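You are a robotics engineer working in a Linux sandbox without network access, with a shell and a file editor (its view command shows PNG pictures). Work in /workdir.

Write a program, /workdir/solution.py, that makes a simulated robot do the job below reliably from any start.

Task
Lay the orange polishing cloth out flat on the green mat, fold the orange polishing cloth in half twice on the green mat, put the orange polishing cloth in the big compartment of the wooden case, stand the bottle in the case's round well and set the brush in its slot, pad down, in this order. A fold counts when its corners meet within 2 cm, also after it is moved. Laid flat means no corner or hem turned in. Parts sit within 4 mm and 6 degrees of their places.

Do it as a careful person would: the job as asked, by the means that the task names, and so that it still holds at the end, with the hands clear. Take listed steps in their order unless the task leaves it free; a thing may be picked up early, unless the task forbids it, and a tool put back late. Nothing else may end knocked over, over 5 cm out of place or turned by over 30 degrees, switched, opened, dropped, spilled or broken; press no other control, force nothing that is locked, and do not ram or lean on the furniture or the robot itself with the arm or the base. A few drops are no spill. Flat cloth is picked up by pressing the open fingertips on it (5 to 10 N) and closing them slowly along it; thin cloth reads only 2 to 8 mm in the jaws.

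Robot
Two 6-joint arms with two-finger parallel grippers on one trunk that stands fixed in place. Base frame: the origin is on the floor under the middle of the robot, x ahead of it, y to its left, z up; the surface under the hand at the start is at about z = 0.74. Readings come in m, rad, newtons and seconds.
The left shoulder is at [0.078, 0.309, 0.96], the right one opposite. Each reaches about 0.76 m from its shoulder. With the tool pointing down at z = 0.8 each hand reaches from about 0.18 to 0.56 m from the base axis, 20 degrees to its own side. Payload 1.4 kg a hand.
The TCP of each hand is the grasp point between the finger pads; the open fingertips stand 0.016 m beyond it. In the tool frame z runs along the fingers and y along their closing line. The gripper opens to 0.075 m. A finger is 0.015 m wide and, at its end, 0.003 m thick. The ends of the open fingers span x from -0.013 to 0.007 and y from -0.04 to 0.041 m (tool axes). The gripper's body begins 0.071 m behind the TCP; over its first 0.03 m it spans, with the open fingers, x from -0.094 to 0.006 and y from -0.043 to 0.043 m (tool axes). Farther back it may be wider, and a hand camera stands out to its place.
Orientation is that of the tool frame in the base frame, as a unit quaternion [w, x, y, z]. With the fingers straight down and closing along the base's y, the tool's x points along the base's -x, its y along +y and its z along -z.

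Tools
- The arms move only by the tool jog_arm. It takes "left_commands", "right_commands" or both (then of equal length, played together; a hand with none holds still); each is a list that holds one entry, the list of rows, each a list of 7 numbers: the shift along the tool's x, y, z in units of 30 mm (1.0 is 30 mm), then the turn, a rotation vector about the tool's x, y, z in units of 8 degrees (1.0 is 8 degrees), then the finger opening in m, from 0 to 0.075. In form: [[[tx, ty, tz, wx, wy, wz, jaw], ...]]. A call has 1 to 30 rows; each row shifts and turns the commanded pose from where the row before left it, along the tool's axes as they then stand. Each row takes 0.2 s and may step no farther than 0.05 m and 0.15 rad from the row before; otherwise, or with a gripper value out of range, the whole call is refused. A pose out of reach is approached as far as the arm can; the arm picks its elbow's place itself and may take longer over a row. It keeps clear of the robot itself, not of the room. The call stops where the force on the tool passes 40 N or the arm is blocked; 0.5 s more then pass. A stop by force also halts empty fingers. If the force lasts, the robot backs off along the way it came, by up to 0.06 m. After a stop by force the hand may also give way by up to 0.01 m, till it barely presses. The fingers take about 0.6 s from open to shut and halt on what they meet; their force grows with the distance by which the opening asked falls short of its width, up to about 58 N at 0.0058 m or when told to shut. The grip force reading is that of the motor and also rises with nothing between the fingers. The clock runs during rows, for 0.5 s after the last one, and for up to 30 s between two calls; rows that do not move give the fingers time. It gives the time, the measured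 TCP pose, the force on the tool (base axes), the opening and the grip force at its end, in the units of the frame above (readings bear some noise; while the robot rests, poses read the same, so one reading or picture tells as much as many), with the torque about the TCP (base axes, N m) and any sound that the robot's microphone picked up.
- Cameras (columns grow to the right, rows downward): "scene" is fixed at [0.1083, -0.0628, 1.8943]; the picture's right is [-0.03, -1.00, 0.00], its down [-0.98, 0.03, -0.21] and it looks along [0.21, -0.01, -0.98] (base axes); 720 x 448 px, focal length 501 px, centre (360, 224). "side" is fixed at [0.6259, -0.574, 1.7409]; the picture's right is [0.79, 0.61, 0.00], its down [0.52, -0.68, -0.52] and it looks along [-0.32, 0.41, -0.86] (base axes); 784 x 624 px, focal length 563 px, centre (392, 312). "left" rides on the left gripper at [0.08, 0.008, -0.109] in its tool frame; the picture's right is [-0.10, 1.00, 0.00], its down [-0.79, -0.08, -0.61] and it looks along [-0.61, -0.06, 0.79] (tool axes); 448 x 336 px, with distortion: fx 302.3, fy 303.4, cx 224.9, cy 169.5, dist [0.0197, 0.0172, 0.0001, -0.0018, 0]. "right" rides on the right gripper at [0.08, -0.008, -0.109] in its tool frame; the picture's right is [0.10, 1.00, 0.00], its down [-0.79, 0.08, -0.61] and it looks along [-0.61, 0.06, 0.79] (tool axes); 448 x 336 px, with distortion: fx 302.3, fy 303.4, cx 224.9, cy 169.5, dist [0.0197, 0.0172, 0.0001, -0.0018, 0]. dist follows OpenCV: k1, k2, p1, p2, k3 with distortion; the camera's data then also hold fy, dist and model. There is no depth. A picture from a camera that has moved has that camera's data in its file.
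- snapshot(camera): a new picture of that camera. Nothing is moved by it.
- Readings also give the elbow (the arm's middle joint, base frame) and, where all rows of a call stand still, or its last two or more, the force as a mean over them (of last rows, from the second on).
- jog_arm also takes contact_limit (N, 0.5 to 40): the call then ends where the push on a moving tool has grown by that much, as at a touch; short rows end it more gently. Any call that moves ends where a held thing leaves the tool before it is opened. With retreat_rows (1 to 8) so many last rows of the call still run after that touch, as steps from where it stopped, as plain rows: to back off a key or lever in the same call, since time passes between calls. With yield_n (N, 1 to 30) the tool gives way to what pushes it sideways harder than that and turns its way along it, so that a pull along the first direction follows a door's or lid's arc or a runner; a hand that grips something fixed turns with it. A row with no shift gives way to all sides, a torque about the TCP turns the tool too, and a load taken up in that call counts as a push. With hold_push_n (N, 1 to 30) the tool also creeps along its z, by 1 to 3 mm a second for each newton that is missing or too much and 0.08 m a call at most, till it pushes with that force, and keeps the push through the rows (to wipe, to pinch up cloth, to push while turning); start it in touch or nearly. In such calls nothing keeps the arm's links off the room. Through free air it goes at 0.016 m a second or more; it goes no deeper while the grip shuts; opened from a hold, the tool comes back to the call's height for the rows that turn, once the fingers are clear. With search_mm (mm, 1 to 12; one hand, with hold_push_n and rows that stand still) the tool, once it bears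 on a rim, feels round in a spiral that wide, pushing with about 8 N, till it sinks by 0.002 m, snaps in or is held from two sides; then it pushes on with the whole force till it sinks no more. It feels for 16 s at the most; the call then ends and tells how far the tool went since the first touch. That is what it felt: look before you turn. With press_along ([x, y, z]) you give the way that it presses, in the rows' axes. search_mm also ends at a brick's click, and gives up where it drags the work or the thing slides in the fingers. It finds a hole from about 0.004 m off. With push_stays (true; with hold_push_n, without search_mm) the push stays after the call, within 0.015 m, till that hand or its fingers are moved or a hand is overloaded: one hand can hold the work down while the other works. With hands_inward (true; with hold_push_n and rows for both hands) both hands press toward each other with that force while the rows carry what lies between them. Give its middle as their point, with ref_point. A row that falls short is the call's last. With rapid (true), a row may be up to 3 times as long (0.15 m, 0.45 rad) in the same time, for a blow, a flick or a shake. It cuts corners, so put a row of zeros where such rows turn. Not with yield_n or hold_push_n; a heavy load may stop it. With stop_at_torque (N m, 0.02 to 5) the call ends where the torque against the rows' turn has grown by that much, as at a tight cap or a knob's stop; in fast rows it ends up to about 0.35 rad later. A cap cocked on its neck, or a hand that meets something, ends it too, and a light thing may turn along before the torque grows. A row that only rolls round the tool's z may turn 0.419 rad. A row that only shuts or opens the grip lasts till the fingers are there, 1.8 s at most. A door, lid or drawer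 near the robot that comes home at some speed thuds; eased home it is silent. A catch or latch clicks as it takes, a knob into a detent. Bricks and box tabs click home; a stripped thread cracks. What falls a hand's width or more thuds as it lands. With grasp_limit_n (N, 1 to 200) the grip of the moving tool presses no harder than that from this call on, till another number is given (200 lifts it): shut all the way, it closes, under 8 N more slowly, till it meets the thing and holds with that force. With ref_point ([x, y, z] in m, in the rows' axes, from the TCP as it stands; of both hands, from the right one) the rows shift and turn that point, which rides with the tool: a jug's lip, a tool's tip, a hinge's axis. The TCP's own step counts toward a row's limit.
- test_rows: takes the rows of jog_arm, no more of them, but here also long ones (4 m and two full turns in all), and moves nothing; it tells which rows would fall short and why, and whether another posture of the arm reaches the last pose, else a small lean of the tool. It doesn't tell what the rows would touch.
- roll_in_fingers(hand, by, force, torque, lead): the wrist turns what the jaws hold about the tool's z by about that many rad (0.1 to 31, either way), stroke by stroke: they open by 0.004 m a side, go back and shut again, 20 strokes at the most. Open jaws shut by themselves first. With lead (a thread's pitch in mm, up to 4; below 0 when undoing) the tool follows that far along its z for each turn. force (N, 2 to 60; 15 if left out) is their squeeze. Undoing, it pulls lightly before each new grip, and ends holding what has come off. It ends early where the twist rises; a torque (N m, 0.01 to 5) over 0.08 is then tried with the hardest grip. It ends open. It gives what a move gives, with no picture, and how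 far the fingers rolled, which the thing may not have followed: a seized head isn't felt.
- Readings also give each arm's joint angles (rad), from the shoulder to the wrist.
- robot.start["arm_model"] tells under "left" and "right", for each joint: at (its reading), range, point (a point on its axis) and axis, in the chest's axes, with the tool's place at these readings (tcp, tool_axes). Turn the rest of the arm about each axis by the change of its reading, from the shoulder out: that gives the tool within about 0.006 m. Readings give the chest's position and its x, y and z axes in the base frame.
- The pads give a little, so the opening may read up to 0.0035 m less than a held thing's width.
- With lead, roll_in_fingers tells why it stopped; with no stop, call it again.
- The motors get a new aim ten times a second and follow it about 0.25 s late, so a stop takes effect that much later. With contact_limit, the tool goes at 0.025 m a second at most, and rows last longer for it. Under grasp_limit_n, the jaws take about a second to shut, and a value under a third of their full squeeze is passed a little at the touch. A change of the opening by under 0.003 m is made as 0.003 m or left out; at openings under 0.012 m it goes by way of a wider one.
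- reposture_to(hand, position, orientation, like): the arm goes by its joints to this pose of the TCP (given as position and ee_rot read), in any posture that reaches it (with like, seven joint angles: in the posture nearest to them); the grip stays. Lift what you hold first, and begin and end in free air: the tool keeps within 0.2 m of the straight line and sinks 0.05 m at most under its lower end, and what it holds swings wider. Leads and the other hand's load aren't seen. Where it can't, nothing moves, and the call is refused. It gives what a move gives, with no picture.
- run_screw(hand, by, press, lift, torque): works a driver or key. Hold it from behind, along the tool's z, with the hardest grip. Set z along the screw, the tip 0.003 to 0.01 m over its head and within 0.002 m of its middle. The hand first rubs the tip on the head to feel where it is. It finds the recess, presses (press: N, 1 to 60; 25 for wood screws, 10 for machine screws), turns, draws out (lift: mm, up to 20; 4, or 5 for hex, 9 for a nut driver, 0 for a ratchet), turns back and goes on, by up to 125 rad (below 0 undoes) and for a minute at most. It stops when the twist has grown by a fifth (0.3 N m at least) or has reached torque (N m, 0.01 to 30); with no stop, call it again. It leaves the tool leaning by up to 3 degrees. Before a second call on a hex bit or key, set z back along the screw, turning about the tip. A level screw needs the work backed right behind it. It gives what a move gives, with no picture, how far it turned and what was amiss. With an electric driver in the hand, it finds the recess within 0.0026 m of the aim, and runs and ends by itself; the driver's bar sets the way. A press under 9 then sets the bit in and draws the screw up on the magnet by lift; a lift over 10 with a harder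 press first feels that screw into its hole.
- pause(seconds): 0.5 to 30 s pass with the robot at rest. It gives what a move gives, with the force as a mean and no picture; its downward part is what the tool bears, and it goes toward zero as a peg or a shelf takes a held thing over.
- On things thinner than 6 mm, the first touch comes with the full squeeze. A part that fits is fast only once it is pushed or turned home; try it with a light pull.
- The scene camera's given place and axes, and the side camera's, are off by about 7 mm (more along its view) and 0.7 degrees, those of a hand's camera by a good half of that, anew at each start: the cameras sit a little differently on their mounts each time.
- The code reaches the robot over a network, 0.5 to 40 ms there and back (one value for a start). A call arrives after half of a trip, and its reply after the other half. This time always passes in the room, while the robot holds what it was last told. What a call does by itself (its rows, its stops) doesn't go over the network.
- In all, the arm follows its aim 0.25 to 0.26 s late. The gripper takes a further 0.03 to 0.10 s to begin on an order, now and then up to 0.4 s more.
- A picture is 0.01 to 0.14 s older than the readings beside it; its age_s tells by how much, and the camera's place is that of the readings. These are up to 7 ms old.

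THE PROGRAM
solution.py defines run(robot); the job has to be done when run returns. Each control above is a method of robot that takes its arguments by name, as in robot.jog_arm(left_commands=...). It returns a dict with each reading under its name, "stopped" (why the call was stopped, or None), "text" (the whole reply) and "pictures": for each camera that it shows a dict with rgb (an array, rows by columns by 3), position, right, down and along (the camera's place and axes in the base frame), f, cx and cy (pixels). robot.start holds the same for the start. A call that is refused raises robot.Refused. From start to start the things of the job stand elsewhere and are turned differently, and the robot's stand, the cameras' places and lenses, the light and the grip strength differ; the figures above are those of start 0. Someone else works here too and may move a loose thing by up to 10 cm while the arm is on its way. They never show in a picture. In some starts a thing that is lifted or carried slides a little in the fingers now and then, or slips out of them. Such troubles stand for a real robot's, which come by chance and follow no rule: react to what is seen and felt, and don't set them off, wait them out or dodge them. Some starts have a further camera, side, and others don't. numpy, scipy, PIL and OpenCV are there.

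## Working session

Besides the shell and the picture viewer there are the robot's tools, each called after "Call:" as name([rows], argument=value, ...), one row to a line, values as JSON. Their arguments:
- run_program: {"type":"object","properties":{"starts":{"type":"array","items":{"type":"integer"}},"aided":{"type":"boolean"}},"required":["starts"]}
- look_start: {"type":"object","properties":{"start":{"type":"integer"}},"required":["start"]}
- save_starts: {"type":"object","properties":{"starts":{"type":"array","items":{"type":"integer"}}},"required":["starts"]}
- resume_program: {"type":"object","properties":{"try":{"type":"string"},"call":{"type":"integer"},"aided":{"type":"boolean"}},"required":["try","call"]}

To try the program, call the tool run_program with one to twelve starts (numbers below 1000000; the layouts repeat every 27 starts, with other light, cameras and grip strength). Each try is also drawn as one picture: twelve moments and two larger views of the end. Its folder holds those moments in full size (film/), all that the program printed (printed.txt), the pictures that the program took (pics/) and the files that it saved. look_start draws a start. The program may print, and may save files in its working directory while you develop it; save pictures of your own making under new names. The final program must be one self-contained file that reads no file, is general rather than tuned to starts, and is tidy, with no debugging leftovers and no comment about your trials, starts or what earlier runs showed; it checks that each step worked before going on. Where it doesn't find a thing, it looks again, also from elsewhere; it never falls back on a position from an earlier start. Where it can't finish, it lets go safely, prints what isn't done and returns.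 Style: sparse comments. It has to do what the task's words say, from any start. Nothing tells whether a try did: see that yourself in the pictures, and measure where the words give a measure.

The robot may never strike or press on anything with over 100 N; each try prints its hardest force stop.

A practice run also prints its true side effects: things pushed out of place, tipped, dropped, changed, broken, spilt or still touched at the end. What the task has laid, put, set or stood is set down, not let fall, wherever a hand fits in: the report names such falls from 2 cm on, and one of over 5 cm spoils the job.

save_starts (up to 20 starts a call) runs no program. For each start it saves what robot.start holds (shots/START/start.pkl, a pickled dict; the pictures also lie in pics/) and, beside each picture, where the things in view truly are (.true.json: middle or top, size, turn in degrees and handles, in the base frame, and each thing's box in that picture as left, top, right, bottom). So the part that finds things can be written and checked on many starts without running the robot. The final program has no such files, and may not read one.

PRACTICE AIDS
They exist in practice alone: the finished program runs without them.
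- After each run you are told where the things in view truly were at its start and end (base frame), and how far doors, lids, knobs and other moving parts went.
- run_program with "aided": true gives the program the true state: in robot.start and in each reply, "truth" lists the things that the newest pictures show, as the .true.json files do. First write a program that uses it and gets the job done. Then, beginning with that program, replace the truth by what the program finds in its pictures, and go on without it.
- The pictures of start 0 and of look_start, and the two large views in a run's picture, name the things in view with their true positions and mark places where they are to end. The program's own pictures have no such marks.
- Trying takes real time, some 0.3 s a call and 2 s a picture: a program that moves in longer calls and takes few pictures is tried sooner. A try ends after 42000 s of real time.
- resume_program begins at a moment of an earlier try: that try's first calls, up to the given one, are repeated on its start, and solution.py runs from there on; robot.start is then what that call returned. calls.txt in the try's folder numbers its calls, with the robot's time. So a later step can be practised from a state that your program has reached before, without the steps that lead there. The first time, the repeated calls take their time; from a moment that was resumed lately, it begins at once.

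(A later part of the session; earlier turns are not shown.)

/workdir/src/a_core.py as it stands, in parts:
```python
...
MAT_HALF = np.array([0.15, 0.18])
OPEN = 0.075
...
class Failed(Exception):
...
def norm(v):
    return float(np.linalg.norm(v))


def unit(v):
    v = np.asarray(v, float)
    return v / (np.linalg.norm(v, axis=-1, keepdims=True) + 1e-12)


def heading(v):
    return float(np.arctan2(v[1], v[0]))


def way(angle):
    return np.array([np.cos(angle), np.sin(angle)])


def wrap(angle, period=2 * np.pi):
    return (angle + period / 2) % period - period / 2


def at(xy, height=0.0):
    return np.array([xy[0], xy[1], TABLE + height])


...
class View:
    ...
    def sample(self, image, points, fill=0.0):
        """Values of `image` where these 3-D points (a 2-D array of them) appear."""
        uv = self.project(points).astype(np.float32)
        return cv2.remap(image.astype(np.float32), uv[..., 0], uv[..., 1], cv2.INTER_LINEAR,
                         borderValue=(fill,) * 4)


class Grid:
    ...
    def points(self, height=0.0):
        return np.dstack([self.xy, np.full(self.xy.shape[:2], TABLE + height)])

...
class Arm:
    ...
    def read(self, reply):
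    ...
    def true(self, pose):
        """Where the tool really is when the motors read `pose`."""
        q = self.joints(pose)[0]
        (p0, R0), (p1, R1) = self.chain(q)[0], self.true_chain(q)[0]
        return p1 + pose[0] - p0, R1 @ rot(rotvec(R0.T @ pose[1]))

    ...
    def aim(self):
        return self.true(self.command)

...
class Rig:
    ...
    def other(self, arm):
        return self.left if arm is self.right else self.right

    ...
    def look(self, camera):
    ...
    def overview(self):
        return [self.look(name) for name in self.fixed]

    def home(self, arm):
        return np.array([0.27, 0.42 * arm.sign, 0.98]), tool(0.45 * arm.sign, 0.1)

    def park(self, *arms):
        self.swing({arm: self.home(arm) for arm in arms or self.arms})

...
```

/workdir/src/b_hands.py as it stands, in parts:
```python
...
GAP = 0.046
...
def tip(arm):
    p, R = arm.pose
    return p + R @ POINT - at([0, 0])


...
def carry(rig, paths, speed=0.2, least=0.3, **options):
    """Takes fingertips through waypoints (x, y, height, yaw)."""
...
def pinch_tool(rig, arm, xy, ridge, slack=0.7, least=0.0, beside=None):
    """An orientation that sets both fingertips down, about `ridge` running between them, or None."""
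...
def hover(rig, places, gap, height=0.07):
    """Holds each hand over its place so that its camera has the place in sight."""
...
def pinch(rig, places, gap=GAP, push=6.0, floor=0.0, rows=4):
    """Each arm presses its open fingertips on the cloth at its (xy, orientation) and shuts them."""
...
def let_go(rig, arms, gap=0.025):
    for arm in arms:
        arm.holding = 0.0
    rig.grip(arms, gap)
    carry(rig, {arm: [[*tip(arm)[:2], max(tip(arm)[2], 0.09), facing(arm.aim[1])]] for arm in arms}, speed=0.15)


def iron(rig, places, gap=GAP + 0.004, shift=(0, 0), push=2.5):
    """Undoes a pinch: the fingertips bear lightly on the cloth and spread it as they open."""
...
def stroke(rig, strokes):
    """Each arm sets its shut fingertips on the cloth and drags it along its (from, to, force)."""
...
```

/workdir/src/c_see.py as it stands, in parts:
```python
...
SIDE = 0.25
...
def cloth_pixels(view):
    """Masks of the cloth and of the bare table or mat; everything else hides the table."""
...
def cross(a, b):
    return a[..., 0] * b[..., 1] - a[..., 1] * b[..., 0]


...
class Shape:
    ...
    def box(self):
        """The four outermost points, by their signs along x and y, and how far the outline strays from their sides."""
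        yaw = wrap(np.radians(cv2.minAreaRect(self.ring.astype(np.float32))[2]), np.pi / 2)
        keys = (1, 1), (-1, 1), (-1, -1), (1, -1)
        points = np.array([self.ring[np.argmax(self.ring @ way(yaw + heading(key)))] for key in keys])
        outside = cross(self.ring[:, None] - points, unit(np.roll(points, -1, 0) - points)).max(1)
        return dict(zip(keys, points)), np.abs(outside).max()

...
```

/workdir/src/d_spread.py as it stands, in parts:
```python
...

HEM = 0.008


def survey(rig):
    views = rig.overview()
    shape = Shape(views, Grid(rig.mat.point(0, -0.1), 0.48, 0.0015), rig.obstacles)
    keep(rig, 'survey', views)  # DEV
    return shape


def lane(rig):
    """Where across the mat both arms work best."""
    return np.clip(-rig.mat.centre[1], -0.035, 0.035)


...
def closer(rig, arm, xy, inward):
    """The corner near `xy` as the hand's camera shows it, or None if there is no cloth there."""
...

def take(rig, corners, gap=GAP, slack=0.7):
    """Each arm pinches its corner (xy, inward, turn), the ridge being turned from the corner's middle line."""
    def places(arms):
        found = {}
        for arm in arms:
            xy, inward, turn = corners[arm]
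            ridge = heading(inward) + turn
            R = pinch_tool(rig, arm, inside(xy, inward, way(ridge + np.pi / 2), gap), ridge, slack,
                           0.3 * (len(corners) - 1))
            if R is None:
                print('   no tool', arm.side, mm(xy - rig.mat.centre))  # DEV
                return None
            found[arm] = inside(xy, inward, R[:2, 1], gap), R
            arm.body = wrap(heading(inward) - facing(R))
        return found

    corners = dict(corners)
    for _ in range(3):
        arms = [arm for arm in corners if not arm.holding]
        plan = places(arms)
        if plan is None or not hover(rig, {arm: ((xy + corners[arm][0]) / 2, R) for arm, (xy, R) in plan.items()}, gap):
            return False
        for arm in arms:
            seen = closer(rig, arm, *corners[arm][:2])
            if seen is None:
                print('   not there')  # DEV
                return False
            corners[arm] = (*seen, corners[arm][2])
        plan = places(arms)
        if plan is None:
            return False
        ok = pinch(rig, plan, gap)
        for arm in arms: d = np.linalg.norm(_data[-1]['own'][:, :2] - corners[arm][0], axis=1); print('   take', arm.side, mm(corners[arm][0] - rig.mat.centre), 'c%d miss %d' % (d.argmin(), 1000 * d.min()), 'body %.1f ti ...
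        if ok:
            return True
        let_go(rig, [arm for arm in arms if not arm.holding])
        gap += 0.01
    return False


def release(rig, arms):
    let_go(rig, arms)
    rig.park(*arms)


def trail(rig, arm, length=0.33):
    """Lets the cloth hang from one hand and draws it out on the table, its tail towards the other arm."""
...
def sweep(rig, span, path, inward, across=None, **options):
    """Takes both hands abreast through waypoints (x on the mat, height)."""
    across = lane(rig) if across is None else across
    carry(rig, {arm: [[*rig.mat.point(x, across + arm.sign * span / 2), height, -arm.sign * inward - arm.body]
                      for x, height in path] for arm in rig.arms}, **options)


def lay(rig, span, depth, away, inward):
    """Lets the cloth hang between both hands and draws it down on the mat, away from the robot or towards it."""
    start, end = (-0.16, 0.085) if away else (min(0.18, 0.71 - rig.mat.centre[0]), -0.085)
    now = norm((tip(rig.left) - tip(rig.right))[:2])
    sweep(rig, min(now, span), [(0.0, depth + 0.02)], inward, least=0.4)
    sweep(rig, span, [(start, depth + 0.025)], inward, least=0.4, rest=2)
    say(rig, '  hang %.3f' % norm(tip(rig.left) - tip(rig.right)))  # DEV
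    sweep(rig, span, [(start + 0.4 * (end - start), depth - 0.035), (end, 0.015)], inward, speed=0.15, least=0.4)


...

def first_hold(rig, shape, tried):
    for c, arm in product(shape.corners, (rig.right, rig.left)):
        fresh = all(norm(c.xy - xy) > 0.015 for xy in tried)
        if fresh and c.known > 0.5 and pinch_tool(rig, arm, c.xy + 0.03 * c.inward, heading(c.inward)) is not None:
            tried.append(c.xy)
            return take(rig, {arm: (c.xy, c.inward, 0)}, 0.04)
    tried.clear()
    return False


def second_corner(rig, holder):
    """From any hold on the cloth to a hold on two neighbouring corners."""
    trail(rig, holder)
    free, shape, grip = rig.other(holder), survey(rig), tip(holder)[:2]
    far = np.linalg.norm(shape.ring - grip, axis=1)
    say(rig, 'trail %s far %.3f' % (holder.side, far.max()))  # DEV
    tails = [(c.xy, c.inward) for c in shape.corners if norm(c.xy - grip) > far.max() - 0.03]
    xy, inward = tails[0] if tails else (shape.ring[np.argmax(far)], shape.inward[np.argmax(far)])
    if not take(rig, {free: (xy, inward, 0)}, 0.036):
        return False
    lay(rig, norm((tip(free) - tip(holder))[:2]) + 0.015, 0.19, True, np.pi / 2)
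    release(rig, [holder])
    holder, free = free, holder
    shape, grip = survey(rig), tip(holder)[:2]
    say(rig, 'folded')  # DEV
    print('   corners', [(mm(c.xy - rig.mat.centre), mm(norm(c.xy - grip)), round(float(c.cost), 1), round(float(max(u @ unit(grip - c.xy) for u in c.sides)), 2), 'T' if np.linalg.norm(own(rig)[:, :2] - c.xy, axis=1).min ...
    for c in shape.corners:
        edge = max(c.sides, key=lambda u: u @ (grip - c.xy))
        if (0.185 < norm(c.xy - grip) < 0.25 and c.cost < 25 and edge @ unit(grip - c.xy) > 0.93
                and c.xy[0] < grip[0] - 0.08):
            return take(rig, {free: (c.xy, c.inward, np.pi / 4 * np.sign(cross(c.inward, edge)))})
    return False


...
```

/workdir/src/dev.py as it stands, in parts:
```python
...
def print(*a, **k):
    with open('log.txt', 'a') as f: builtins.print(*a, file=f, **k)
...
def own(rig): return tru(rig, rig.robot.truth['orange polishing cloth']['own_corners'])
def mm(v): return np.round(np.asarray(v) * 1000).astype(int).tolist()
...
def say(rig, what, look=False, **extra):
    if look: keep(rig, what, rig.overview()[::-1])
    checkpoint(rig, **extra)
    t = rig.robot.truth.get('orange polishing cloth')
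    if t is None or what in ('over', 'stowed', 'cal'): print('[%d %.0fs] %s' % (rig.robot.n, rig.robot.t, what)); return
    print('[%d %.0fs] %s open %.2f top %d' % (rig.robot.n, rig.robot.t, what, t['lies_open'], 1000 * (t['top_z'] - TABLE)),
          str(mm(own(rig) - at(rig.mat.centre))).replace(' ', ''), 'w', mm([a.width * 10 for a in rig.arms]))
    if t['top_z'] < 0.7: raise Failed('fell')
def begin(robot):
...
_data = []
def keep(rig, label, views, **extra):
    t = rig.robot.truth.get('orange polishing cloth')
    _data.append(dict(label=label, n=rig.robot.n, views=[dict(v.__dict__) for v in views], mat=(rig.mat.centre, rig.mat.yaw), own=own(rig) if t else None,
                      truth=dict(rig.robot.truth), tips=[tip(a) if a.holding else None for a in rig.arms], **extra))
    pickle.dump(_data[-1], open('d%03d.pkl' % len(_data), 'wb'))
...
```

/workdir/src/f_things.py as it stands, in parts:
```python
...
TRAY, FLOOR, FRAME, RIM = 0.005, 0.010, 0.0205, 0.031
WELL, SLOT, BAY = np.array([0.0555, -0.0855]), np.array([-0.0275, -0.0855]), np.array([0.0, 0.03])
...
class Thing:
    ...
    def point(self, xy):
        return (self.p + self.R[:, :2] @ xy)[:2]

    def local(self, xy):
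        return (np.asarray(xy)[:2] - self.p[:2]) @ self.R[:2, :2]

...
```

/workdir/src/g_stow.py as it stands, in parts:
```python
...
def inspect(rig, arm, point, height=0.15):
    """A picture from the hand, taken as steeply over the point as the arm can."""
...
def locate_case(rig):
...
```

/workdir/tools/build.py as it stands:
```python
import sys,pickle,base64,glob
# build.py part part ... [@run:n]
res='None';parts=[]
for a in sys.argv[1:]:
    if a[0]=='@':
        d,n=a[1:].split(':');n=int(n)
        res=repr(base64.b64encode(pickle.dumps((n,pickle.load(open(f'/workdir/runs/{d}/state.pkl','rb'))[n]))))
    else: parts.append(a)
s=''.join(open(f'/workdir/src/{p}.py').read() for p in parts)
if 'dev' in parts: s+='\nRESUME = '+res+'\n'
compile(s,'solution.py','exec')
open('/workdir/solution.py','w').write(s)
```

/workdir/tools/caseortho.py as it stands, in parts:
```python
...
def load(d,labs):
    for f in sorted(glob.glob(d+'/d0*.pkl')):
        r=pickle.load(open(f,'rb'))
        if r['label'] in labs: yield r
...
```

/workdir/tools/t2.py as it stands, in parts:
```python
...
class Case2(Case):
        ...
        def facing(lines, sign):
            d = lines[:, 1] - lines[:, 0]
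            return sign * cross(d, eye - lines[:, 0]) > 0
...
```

View /workdir/view/t.png

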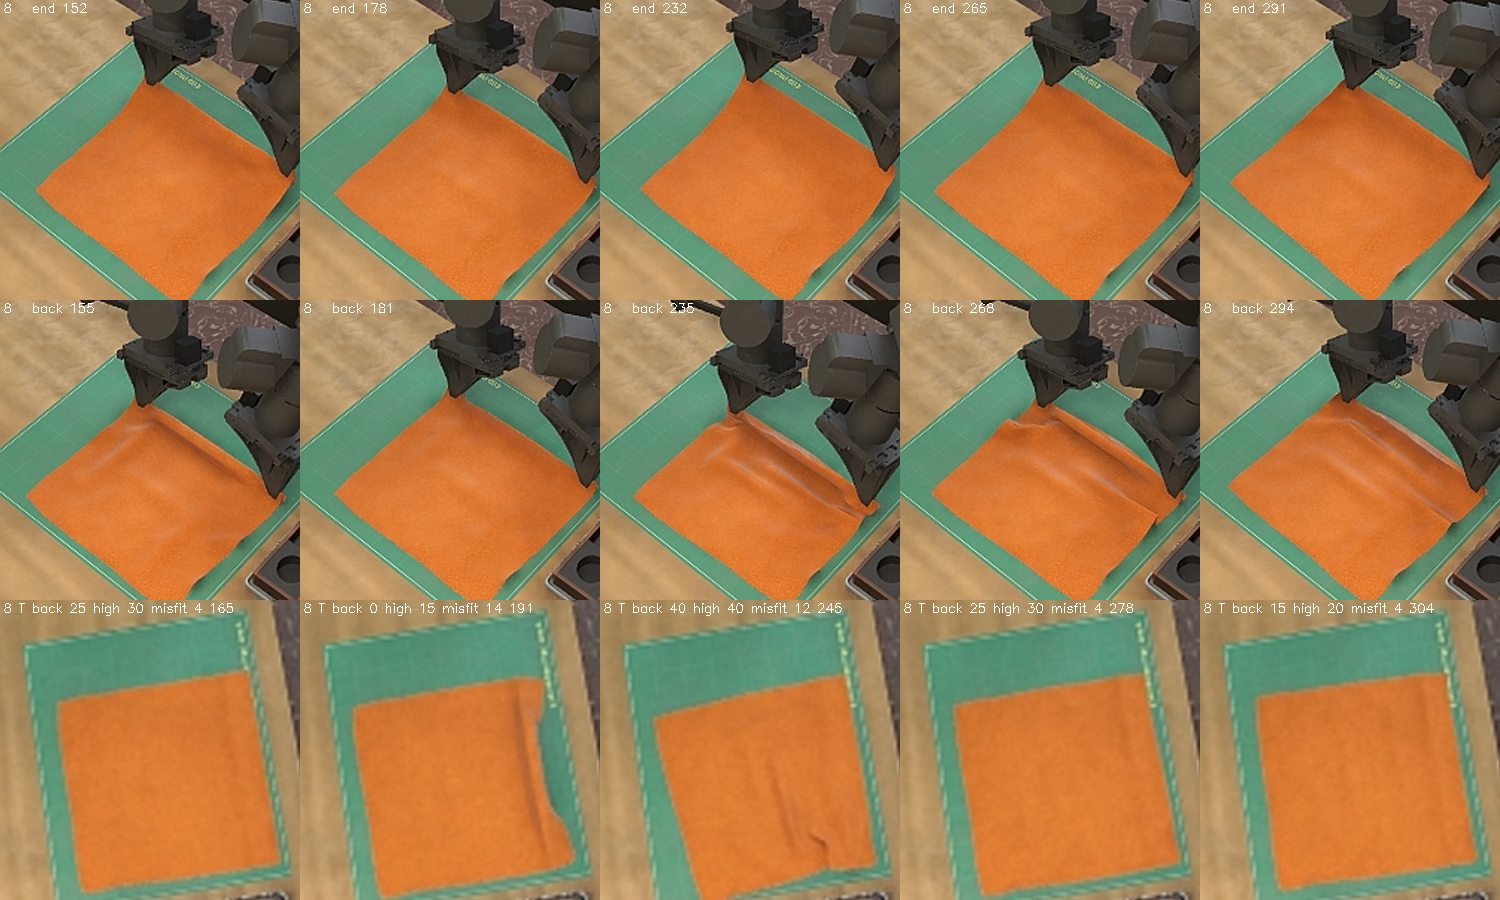

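```bash
cd /workdir && cp -r src /tmp/src_bak1 && python3 - <<'E'
s=open('src/d_spread.py').read()
s=s.replace("HEM = 0.008\n","HEM = 0.008\nONE_LAYER = 0.0025\n")
old=s[s.index("    corners = dict(corners)\n    for _ in range(3):"):s.index("def release")]
new='''    corners = dict(corners)
    for attempt in range(3):
        arms = [arm for arm in corners if not arm.holding]
        plan = places(arms)
        if plan is None or not hover(rig, {arm: ((xy + corners[arm][0]) / 2, R) for arm, (xy, R) in plan.items()}, gap):
            return False
        for arm in arms:
            seen = closer(rig, arm, *corners[arm][:2])
            if seen is None:
                print('   not there')  # DEV
                return False
            corners[arm] = (*seen, corners[arm][2])
        plan = places(arms)
        if plan is None:
            return False
        pinch(rig, plan, gap)
        for arm in arms: d = np.linalg.norm(_data[-1]['own'][:, :2] - corners[arm][0], axis=1); print('   take', arm.side, mm(corners[arm][0] - rig.mat.centre), 'c%d miss %d' % (d.argmin(), 1000 * d.min()), 'body %.1f tilt %.2f gap %d' % (arm.body, np.arccos(-plan[arm][1][2, 2]), gap * 1000), 'w %d' % (arm.width * 1e4))  # DEV
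        again = [arm for arm in arms if not arm.holding or single and attempt < 2 and arm.width > ONE_LAYER]
        if not again:
            return True
        gap += 0.01 * any(not arm.holding for arm in again)
        for arm in again:
            depth[arm] += 0.02 * bool(arm.holding)
        let_go(rig, again, gap)
    return False


'''
s=s.replace(old,new)
s=s.replace('''def take(rig, corners, gap=GAP, slack=0.7):
    """Each arm pinches its corner (xy, inward, turn), the ridge being turned from the corner's middle line."""
    def places(arms):
        found = {}
        for arm in arms:
            xy, inward, turn = corners[arm]
            ridge = heading(inward) + turn
''','''def take(rig, corners, gap=GAP, slack=0.7, single=False):
    """Each arm pinches its corner (xy, inward, turn), the ridge being turned from the corner's middle line."""
    depth = dict.fromkeys(corners, 0.0)

    def places(arms):
        found = {}
        for arm in arms:
            xy, inward, turn = corners[arm]
            xy, ridge = xy + depth[arm] * inward, heading(inward) + turn
''')
old=s[s.index("def lay(rig, span"):s.index("def first_hold")]
new='''def between(rig):
    return norm((tip(rig.left) - tip(rig.right))[:2])


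def draw(rig, span, inward, start, end, height):
    """Lets the cloth hang between both hands and draws it down on the mat."""
    sweep(rig, min(between(rig), span), [(0.0, 0.22)], inward, least=0.4)
    sweep(rig, span, [(start, 0.225)], inward, least=0.4, rest=2)
    say(rig, '  hang %.3f of %.3f' % (between(rig), span))  # DEV
    sweep(rig, span, [(start + 0.4 * (end - start), 0.165), (end, height)], inward, speed=0.15, least=0.4)


def lay_away(rig, inward):
    draw(rig, between(rig) + 0.012, inward, -0.16, 0.085, 0.015)


def lay_flat(rig, span):
    """Draws the cloth towards the robot; the hands touch down moving back, or the near hem would turn under."""
    draw(rig, span, np.pi / 4, min(0.18, 0.71 - rig.mat.centre[0]), -0.081, 0.027)
    sweep(rig, span, [(-0.076, 0.012), (-0.059, 0.006)], np.pi / 4, speed=0.08, least=0.4)
    places = {arm: (tip(arm)[:2], pinch_tool(rig, arm, tip(arm)[:2], facing(arm.aim[1]), 0.3, 0.3)) for arm in rig.arms}
    if all(R is not None for _, R in places.values()):
        iron(rig, places, shift=rig.mat.R[:2, :2] @ [-0.044, 0])


'''
s=s.replace(old,new)
old=s[s.index("def second_corner"):]
new='''def open_out(rig, holder):
    """From any hold to the farthest corner, from there to a neighbouring one; then lays the cloth down by these two.
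    Returns whether its near edge is the one that was dragged, and so the clean one."""
    trail(rig, holder)
    free, shape, grip = rig.other(holder), survey(rig), tip(holder)[:2]
    far = np.linalg.norm(shape.ring - grip, axis=1)
    say(rig, 'trail %s far %.3f' % (holder.side, far.max()))  # DEV
    tails = [(c.xy, c.inward) for c in shape.corners if norm(c.xy - grip) > far.max() - 0.03]
    xy, inward = tails[0] if tails else (shape.ring[np.argmax(far)], shape.inward[np.argmax(far)])
    if not take(rig, {free: (xy, inward, 0)}, 0.036):
        return False
    lay_away(rig, np.pi / 2)
    release(rig, [holder])
    holder, free = free, holder
    shape, grip = survey(rig), tip(holder)[:2]
    say(rig, 'folded')  # DEV
    print('   corners', [(mm(c.xy - rig.mat.centre), mm(norm(c.xy - grip)), round(float(c.cost), 1), round(float(max(u @ unit(grip - c.xy) for u in c.sides)), 2), 'T' if np.linalg.norm(own(rig)[:, :2] - c.xy, axis=1).min() < 0.01 else '') for c in shape.corners[:3]])  # DEV
    near = [c for c in shape.corners if 0.14 < norm(c.xy - grip) < 0.26 and c.xy[0] < grip[0] - 0.07]
    if not near:
        return False
    c = near[0]
    edge = max(c.sides, key=lambda u: u @ (grip - c.xy))
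    clean = norm(c.xy - grip) > 0.185 and c.cost < 12 and edge @ unit(grip - c.xy) > 0.93
    if not take(rig, {free: (c.xy, c.inward, np.pi / 4 * np.sign(cross(c.inward, grip - c.xy)))}, single=True):
        return False
    clean = clean and max(arm.width for arm in rig.arms) < ONE_LAYER
    print('   clean', clean, mm(between(rig)))  # DEV
    if clean:
        lay_flat(rig, min(between(rig) + 0.025, 0.228))
    else:
        lay_away(rig, np.pi / 4)
    release(rig, rig.arms)
    return not clean


def stretch(rig, shape):
    """Drags the corners, two opposite ones at a time, to where those of the flat cloth belong."""
    centre = np.array([-0.008, lane(rig)])
    done, misfits = None, []
    for _ in range(4):
        misfits.append(shape.misfit((SIDE, SIDE))[2])
        corners, _ = shape.box()
        moves = {key: rig.mat.point(*(centre + np.array(key) * (SIDE / 2 + 0.002))) - xy for key, xy in corners.items()}
        say(rig, '  stretch misfit %d moves %d' % (1000 * misfits[-1], 1000 * max(map(norm, moves.values()))))  # DEV
        if is_flat(rig, shape) or len(misfits) > 2 and misfits[-1] > 0.5 * misfits[-3]:
            break
        k = -done if done else max((1, -1), key=lambda k: max(moves[-k, 1] @ [-k, 1], moves[k, -1] @ [k, -1]))
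        stroke(rig, {arm: (corners[key] - 0.014 * np.array(key), corners[key] - 0.014 * np.array(key) + moves[key], 3.0)
                     for arm, key in ((rig.left, (-k, 1)), (rig.right, (k, -1)))})
        shape, done = survey(rig), k
    return shape


def is_flat(rig, shape):
    centre, yaw, misfit = shape.misfit((SIDE, SIDE))
    return (misfit < 0.0065 and abs(yaw - rig.mat.yaw) < 0.12 and abs(rig.mat.local(centre)[1] - lane(rig)) < 0.02
            and (np.abs(rig.mat.local(shape.ring)) < MAT_HALF).all())


def relay(rig, shape, dragged):
    """Takes a half spread cloth by its near edge and lays it anew; turned over if that edge is in doubt."""
    corners, _ = shape.box()
    near, depth = corners[-1, 1] - corners[-1, -1], min(norm(corners[1, s] - corners[-1, s]) for s in (1, -1))
    clean = norm(near) > 0.22 and (dragged or depth > 0.24) and all(
        any(norm(c.xy - corners[-1, s]) < 0.012 and c.cost < 12 for c in shape.corners) for s in (1, -1))
    say(rig, 'relay clean %s' % clean)  # DEV
    holds = {arm: (corners[-1, arm.sign], way(heading(near) - np.pi / 2 - arm.sign * np.pi / 4), -arm.sign * np.pi / 4)
             for arm in rig.arms}
    taken = take(rig, holds, slack=0.4)
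    clean = clean and max(arm.width for arm in rig.arms) < ONE_LAYER
    if taken and clean:
        lay_flat(rig, min(between(rig) + 0.02, 0.238))
    elif taken:
        lay_away(rig, np.pi / 4)
    release(rig, rig.arms)
    return taken and not clean


def spread(rig):
    tried, relays, dragged = [], 0, False
    for _ in range(40):
        try:
            holder = next((arm for arm in rig.arms if arm.holding), None)
            if holder:
                release(rig, [rig.other(holder)])
                relays, dragged = 0, open_out(rig, holder)
                continue
            rig.park()
            shape = survey(rig)
            say(rig, 'free area %.2f stray %d' % (shape.area / SIDE ** 2, 1000 * shape.box()[1]))  # DEV
            if shape.area > 0.8 * SIDE ** 2 and shape.box()[1] < 0.012 and not dragged:
                shape = stretch(rig, shape)
            if is_flat(rig, shape):
                return shape
            if shape.area > 0.6 * SIDE ** 2 and relays < 4:
                relays, dragged = relays + 1, relay(rig, shape, dragged)
            else:
                first_hold(rig, shape, tried)
        except Slipped as slip:
            print(slip)  # DEV
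            dragged = False
    raise Failed("the cloth would not lie flat")
'''
s=s.replace(old,new)
open('src/d_spread.py','w').write(s)
E
cat > src/e_fold.py <<'E'


# ---------------------------------------------------------------- folding and packing the cloth

STRIP, SQUARE = (SIDE / 2, SIDE), (SIDE / 2, SIDE / 2)


def unmoved(rig, arm, shape):
    """Whether the hand's camera still finds the cloth where the survey did."""
    view = rig.look(arm)
    cloth, bare = (view.sample(mask, shape.grid.points(0.004)) > 0.5 for mask in cloth_pixels(view))
    depth = ndi.distance_transform_edt(shape.mask) - ndi.distance_transform_edt(~shape.mask)
    depth *= shape.grid.step
    wrong = bare & (depth > 0.012) | cloth & (depth < -0.012) & (depth > -0.03)
    print('   unmoved', arm.side, int(wrong.sum() * shape.grid.step ** 2 * 1e6))  # DEV
    return wrong.sum() * shape.grid.step ** 2 < 0.0005


def gather(rig, shape, spots, yaw, ridge, gap, push, least=0.0, floor=0.0):
    """Pinches up a ridge of the cloth at each arm's spot; `yaw` is the cloth's own."""
    places = {arm: (xy, pinch_tool(rig, arm, xy, yaw + ridge, 0.3, least, rig.home(rig.other(arm))))
              for arm, xy in spots.items()}
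    if any(R is None for _, R in places.values()):
        print('   no tool')  # DEV
        return False
    for arm, (_, R) in places.items():
        arm.body = wrap(yaw - facing(R))
        print('   tool %s yaw %.2f tilt %.2f' % (arm.side, facing(R), np.arccos(-R[2, 2])))  # DEV
    if not hover(rig, places, gap) or not all(unmoved(rig, arm, shape) for arm in places):
        return False
    if pinch(rig, places, gap, push, floor, 8):
        return True
    iron(rig, places, gap)
    return False


def fold_once(rig, shape):
    """Both hands lift the cloth by its middle line and lay it down with one half on the other."""
    centre, yaw, _ = shape.misfit((SIDE, SIDE))
    spots = {arm: centre + arm.sign * way(yaw + np.pi / 2) * (SIDE / 2 - 0.014) for arm in rig.arms}
    if not gather(rig, shape, spots, yaw, np.pi / 2, GAP, 7.0, 0.15):
        return False
    say(rig, 'pinched1')  # DEV
    span, manner = SIDE - 0.022, dict(inward=0, speed=0.1, least=0.2)
    sweep(rig, span, [(rig.mat.local(centre)[0], 0.125), (0.06, 0.125)], rest=3, **manner)
    say(rig, 'hang1', True)  # DEV
    sweep(rig, span, [(0.0, 0.075), (-0.07, 0.012)], **manner)
    for arm in rig.arms:
        arm.holding = 0.0
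    rig.grip(rig.arms, 0.03, 3)
    sweep(rig, span, [(-0.09, 0.02), (-0.1, 0.07)], **manner)
    return True


def set_down(rig, arm, xy, along, floor):
    """Opens on the crease and lays it over forwards."""
    arm.holding = 0.0
    rig.grip([arm], 0.03, 3)
    yaw = facing(arm.aim[1])
    carry(rig, {arm: [[*(xy + 0.015 * along), floor + 0.02, yaw], [*(xy + 0.025 * along), floor + 0.08, yaw]]},
          speed=0.1, least=0)


def fold_twice(rig, shape):
    """One hand does the same across the strip, drawing it towards the case."""
    mat, (centre, yaw, _) = rig.mat, shape.misfit(STRIP)
    arm = rig.left if centre[1] > -0.04 else rig.right
    if not gather(rig, shape, {arm: centre}, yaw, 0, OPEN, 12.0):
        return False
    say(rig, 'pinched2')  # DEV
    yaw, x = mat.yaw - arm.body, -0.03
    carry(rig, {arm: [[*centre, 0.115, yaw], [*mat.point(x, -0.055), 0.115, yaw]]}, speed=0.1, least=0, rest=2)
    say(rig, 'hang2', True)  # DEV
    carry(rig, {arm: [[*mat.point(x, 0.0), 0.07, yaw], [*mat.point(x, 0.07), 0.018, yaw], [*mat.point(x, 0.09), 0.012, yaw]]},
          speed=0.1, least=0)
    say(rig, 'down2')  # DEV
    set_down(rig, arm, mat.point(x, 0.09), mat.R[:2, 1], 0.0)
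    return True


def pack(rig, shape):
    """Takes the folded cloth by its crease and draws it over the case's wall into the big compartment."""
    arm, case = rig.left, rig.case
    centre, yaw, _ = shape.misfit(SQUARE)
    along = way(yaw + np.pi / 2)
    crease = centre + along * np.percentile((shape.ring - centre) @ along, 90)
    if not gather(rig, shape, {arm: crease - 0.012 * along}, yaw, 0, 0.055, 8.0):
        return False
    say(rig, 'pinched3', True)  # DEV
    yaw = wrap(heading(case.R[:, 0]), np.pi) - arm.body
    end = case.point(BAY + [0, 0.042])
    path = [(tip(arm)[:2], 0.04), (case.point((0, -0.15)), 0.075), (case.point((0, 0.0)), 0.085),
            (case.point(BAY + [0, 0.02]), 0.045), (end, FLOOR + 0.012)]
    carry(rig, {arm: [[*xy, height, yaw] for xy, height in path[:3]]}, speed=0.1, least=0)
    say(rig, 'over3', True)  # DEV
    carry(rig, {arm: [[*xy, height, yaw] for xy, height in path[3:]]}, speed=0.1, least=0)
    say(rig, 'down3')  # DEV
    set_down(rig, arm, end, case.R[:2, 1], FLOOR)
    return True
E
cat > src/exp22.py <<'E'
def closeups(rig, what):
    P = own(rig)
    rig.park(); views = rig.overview()[::-1]
    c = at(rig.robot.truth['orange polishing cloth']['centre'] if 'centre' in rig.robot.truth['orange polishing cloth'] else P.mean(0))
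    arm = rig.left if c[1] > -0.04 else rig.right
    keep(rig, what, views + [inspect(rig, arm, c, 0.13)])
    rig.park(); say(rig, what)
def cloth_part(rig, shape, stage=0):
    if stage < 1:
        say(rig, 'FLAT')
        if not fold_once(rig, shape): raise Failed('fold1')
        closeups(rig, 'ONCE'); shape = survey(rig)
        print('   strip misfit', mm(shape.misfit(STRIP)[2]))
    if stage < 2:
        if not fold_twice(rig, shape): raise Failed('fold2')
        closeups(rig, 'TWICE'); shape = survey(rig)
        print('   square misfit', mm(shape.misfit(SQUARE)[2]))
    if not pack(rig, shape): raise Failed('pack')
    closeups(rig, 'PACKED')
def main(robot):
    rig = begin(robot)
    locate_case(rig)
    shape = spread(rig)
    global LIMIT
    LIMIT = 2000
    cloth_part(rig, shape)
E
python3 -c "
import json;print([ (t['name'],list(t.keys())) for t in json.load(open('/workdir/shots/0/pics/000_scene.true.json'))['things'] if 'cloth' in t['name']])"
python3 tools/build.py a_core b_hands c_see d_spread e_fold f_things g_stow dev exp22 @027_start8:137
```

```text
[('orange polishing cloth', ['name', 'centre', 'corners', 'top_z', 'own_corners', 'lies_open', 'box'])]
```

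Call:
resume_program(try="runs/027_start8", call=137, aided=true)

```text
start 8: the program ran to its end; ended at 236 s after 9 calls; force stops 0; side effects: none; picture: runs/035_start8/film.png
truly, at the start (base frame, m): orange polishing cloth middle [0.462, -0.385, 0.754], its own corners [[0.44, -0.281, 0.741], [0.469, -0.356, 0.741], [0.56, -0.476, 0.741], [0.374, -0.395, 0.741]], 35% lying open; green mat top [0.425, -0.055, 0.74], turned -90.0 degrees; big compartment of the wooden case top [0.385, 0.298, 0.75], turned -90.0 degrees; cleaner bottle middle [0.453, 0.543, 0.789], turned -13.0 degrees; record brush middle [0.349, 0.432, 0.76], turned -81.0 degrees; cleaning job tray middle [0.385, 0.31, 0.747], turned -90.0 degrees; wooden case middle [0.385, 0.268, 0.758], turned -90.0 degrees
truly, at the end (base frame, m): orange polishing cloth middle [0.421, -0.023, 0.741], its own corners [[0.294, 0.104, 0.743], [0.547, 0.102, 0.741], [0.545, -0.15, 0.741], [0.292, -0.147, 0.741]], 99% lying open; green mat top [0.425, -0.055, 0.74], turned -90.0 degrees; big compartment of the wooden case top [0.385, 0.298, 0.75], turned -90.0 degrees; cleaner bottle middle [0.453, 0.543, 0.789], turned -13.0 degrees; record brush middle [0.349, 0.432, 0.76], turned -81.0 degrees; wooden case middle [0.385, 0.268, 0.758], turned -90.0 degrees; cleaning job tray middle [0.385, 0.31, 0.747], turned -90.0 degrees
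truly, parts that move: channel one fader slides from 0 (shut) to 70 (open) mm: 0 at the start, 0 to 0 on the way, 0 at the end; channel two fader slides from 0 (shut) to 70 (open) mm: 8 at the start, 8 to 8 on the way, 8 at the end; channel three fader slides from 0 (shut) to 70 (open) mm: 4 at the start, 4 to 4 on the way, 4 at the end; channel four fader slides from 0 (shut) to 70 (open) mm: 0 at the start, 0 to 0 on the way, 0 at the end; channel five fader slides from 0 (shut) to 70 (open) mm: 8 at the start, 8 to 8 on the way, 8 at the end
```

```bash
cd /workdir && cat runs/035_start8/log.txt | tail -30 && wc -l src/*.py && cat src/exp22.py
```

```text
[144 232s] free area 1.02 stray 6 open 0.99 top 7 [[-131,159,3],[122,157,1],[120,-95,1],[-133,-92,1]] w [0, 0]
[144 232s]   stretch misfit 4 moves 10 open 0.99 top 7 [[-131,159,3],[122,157,1],[120,-95,1],[-133,-92,1]] w [0, 0]
[144 232s] FLAT open 0.99 top 7 [[-131,159,3],[122,157,1],[120,-95,1],[-133,-92,1]] w [0, 0]
   tool left yaw -1.58 tilt 0.15
   tool right yaw 1.56 tilt 0.15
   unmoved left 3458
EXC <run_path>.Failed: fold1 []
   587 src/a_core.py
   167 src/b_hands.py
   122 src/c_see.py
   246 src/d_spread.py
    77 src/dev.py
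    99 src/e_fold.py
    47 src/exp1.py
    36 src/exp10.py
    16 src/exp11.py
    21 src/exp12.py
    22 src/exp13.py
     4 src/exp14.py
    15 src/exp15.py
    21 src/exp16.py
    29 src/exp17.py
    18 src/exp18.py
     5 src/exp19.py
    19 src/exp2.py
    19 src/exp20.py
    30 src/exp21.py
    26 src/exp22.py
    60 src/exp3.py
    37 src/exp4.py
    25 src/exp5.py
    36 src/exp6.py
    28 src/exp7.py
     5 src/exp8.py
    50 src/exp9.py
    49 src/exp_cal.py
   191 src/f_things.py
   237 src/g_stow.py
    31 src/k.py
    45 src/kin0.py
    54 src/x_util.py
  2474 total
def closeups(rig, what):
    P = own(rig)
    rig.park(); views = rig.overview()[::-1]
    c = at(rig.robot.truth['orange polishing cloth']['centre'] if 'centre' in rig.robot.truth['orange polishing cloth'] else P.mean(0))
    arm = rig.left if c[1] > -0.04 else rig.right
    keep(rig, what, views + [inspect(rig, arm, c, 0.13)])
    rig.park(); say(rig, what)
def cloth_part(rig, shape, stage=0):
    if stage < 1:
        say(rig, 'FLAT')
        if not fold_once(rig, shape): raise Failed('fold1')
        closeups(rig, 'ONCE'); shape = survey(rig)
        print('   strip misfit', mm(shape.misfit(STRIP)[2]))
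    if stage < 2:
        if not fold_twice(rig, shape): raise Failed('fold2')
        closeups(rig, 'TWICE'); shape = survey(rig)
        print('   square misfit', mm(shape.misfit(SQUARE)[2]))
    if not pack(rig, shape): raise Failed('pack')
    closeups(rig, 'PACKED')
def main(robot):
    rig = begin(robot)
    locate_case(rig)
    shape = spread(rig)
    global LIMIT
    LIMIT = 2000
    cloth_part(rig, shape)
```

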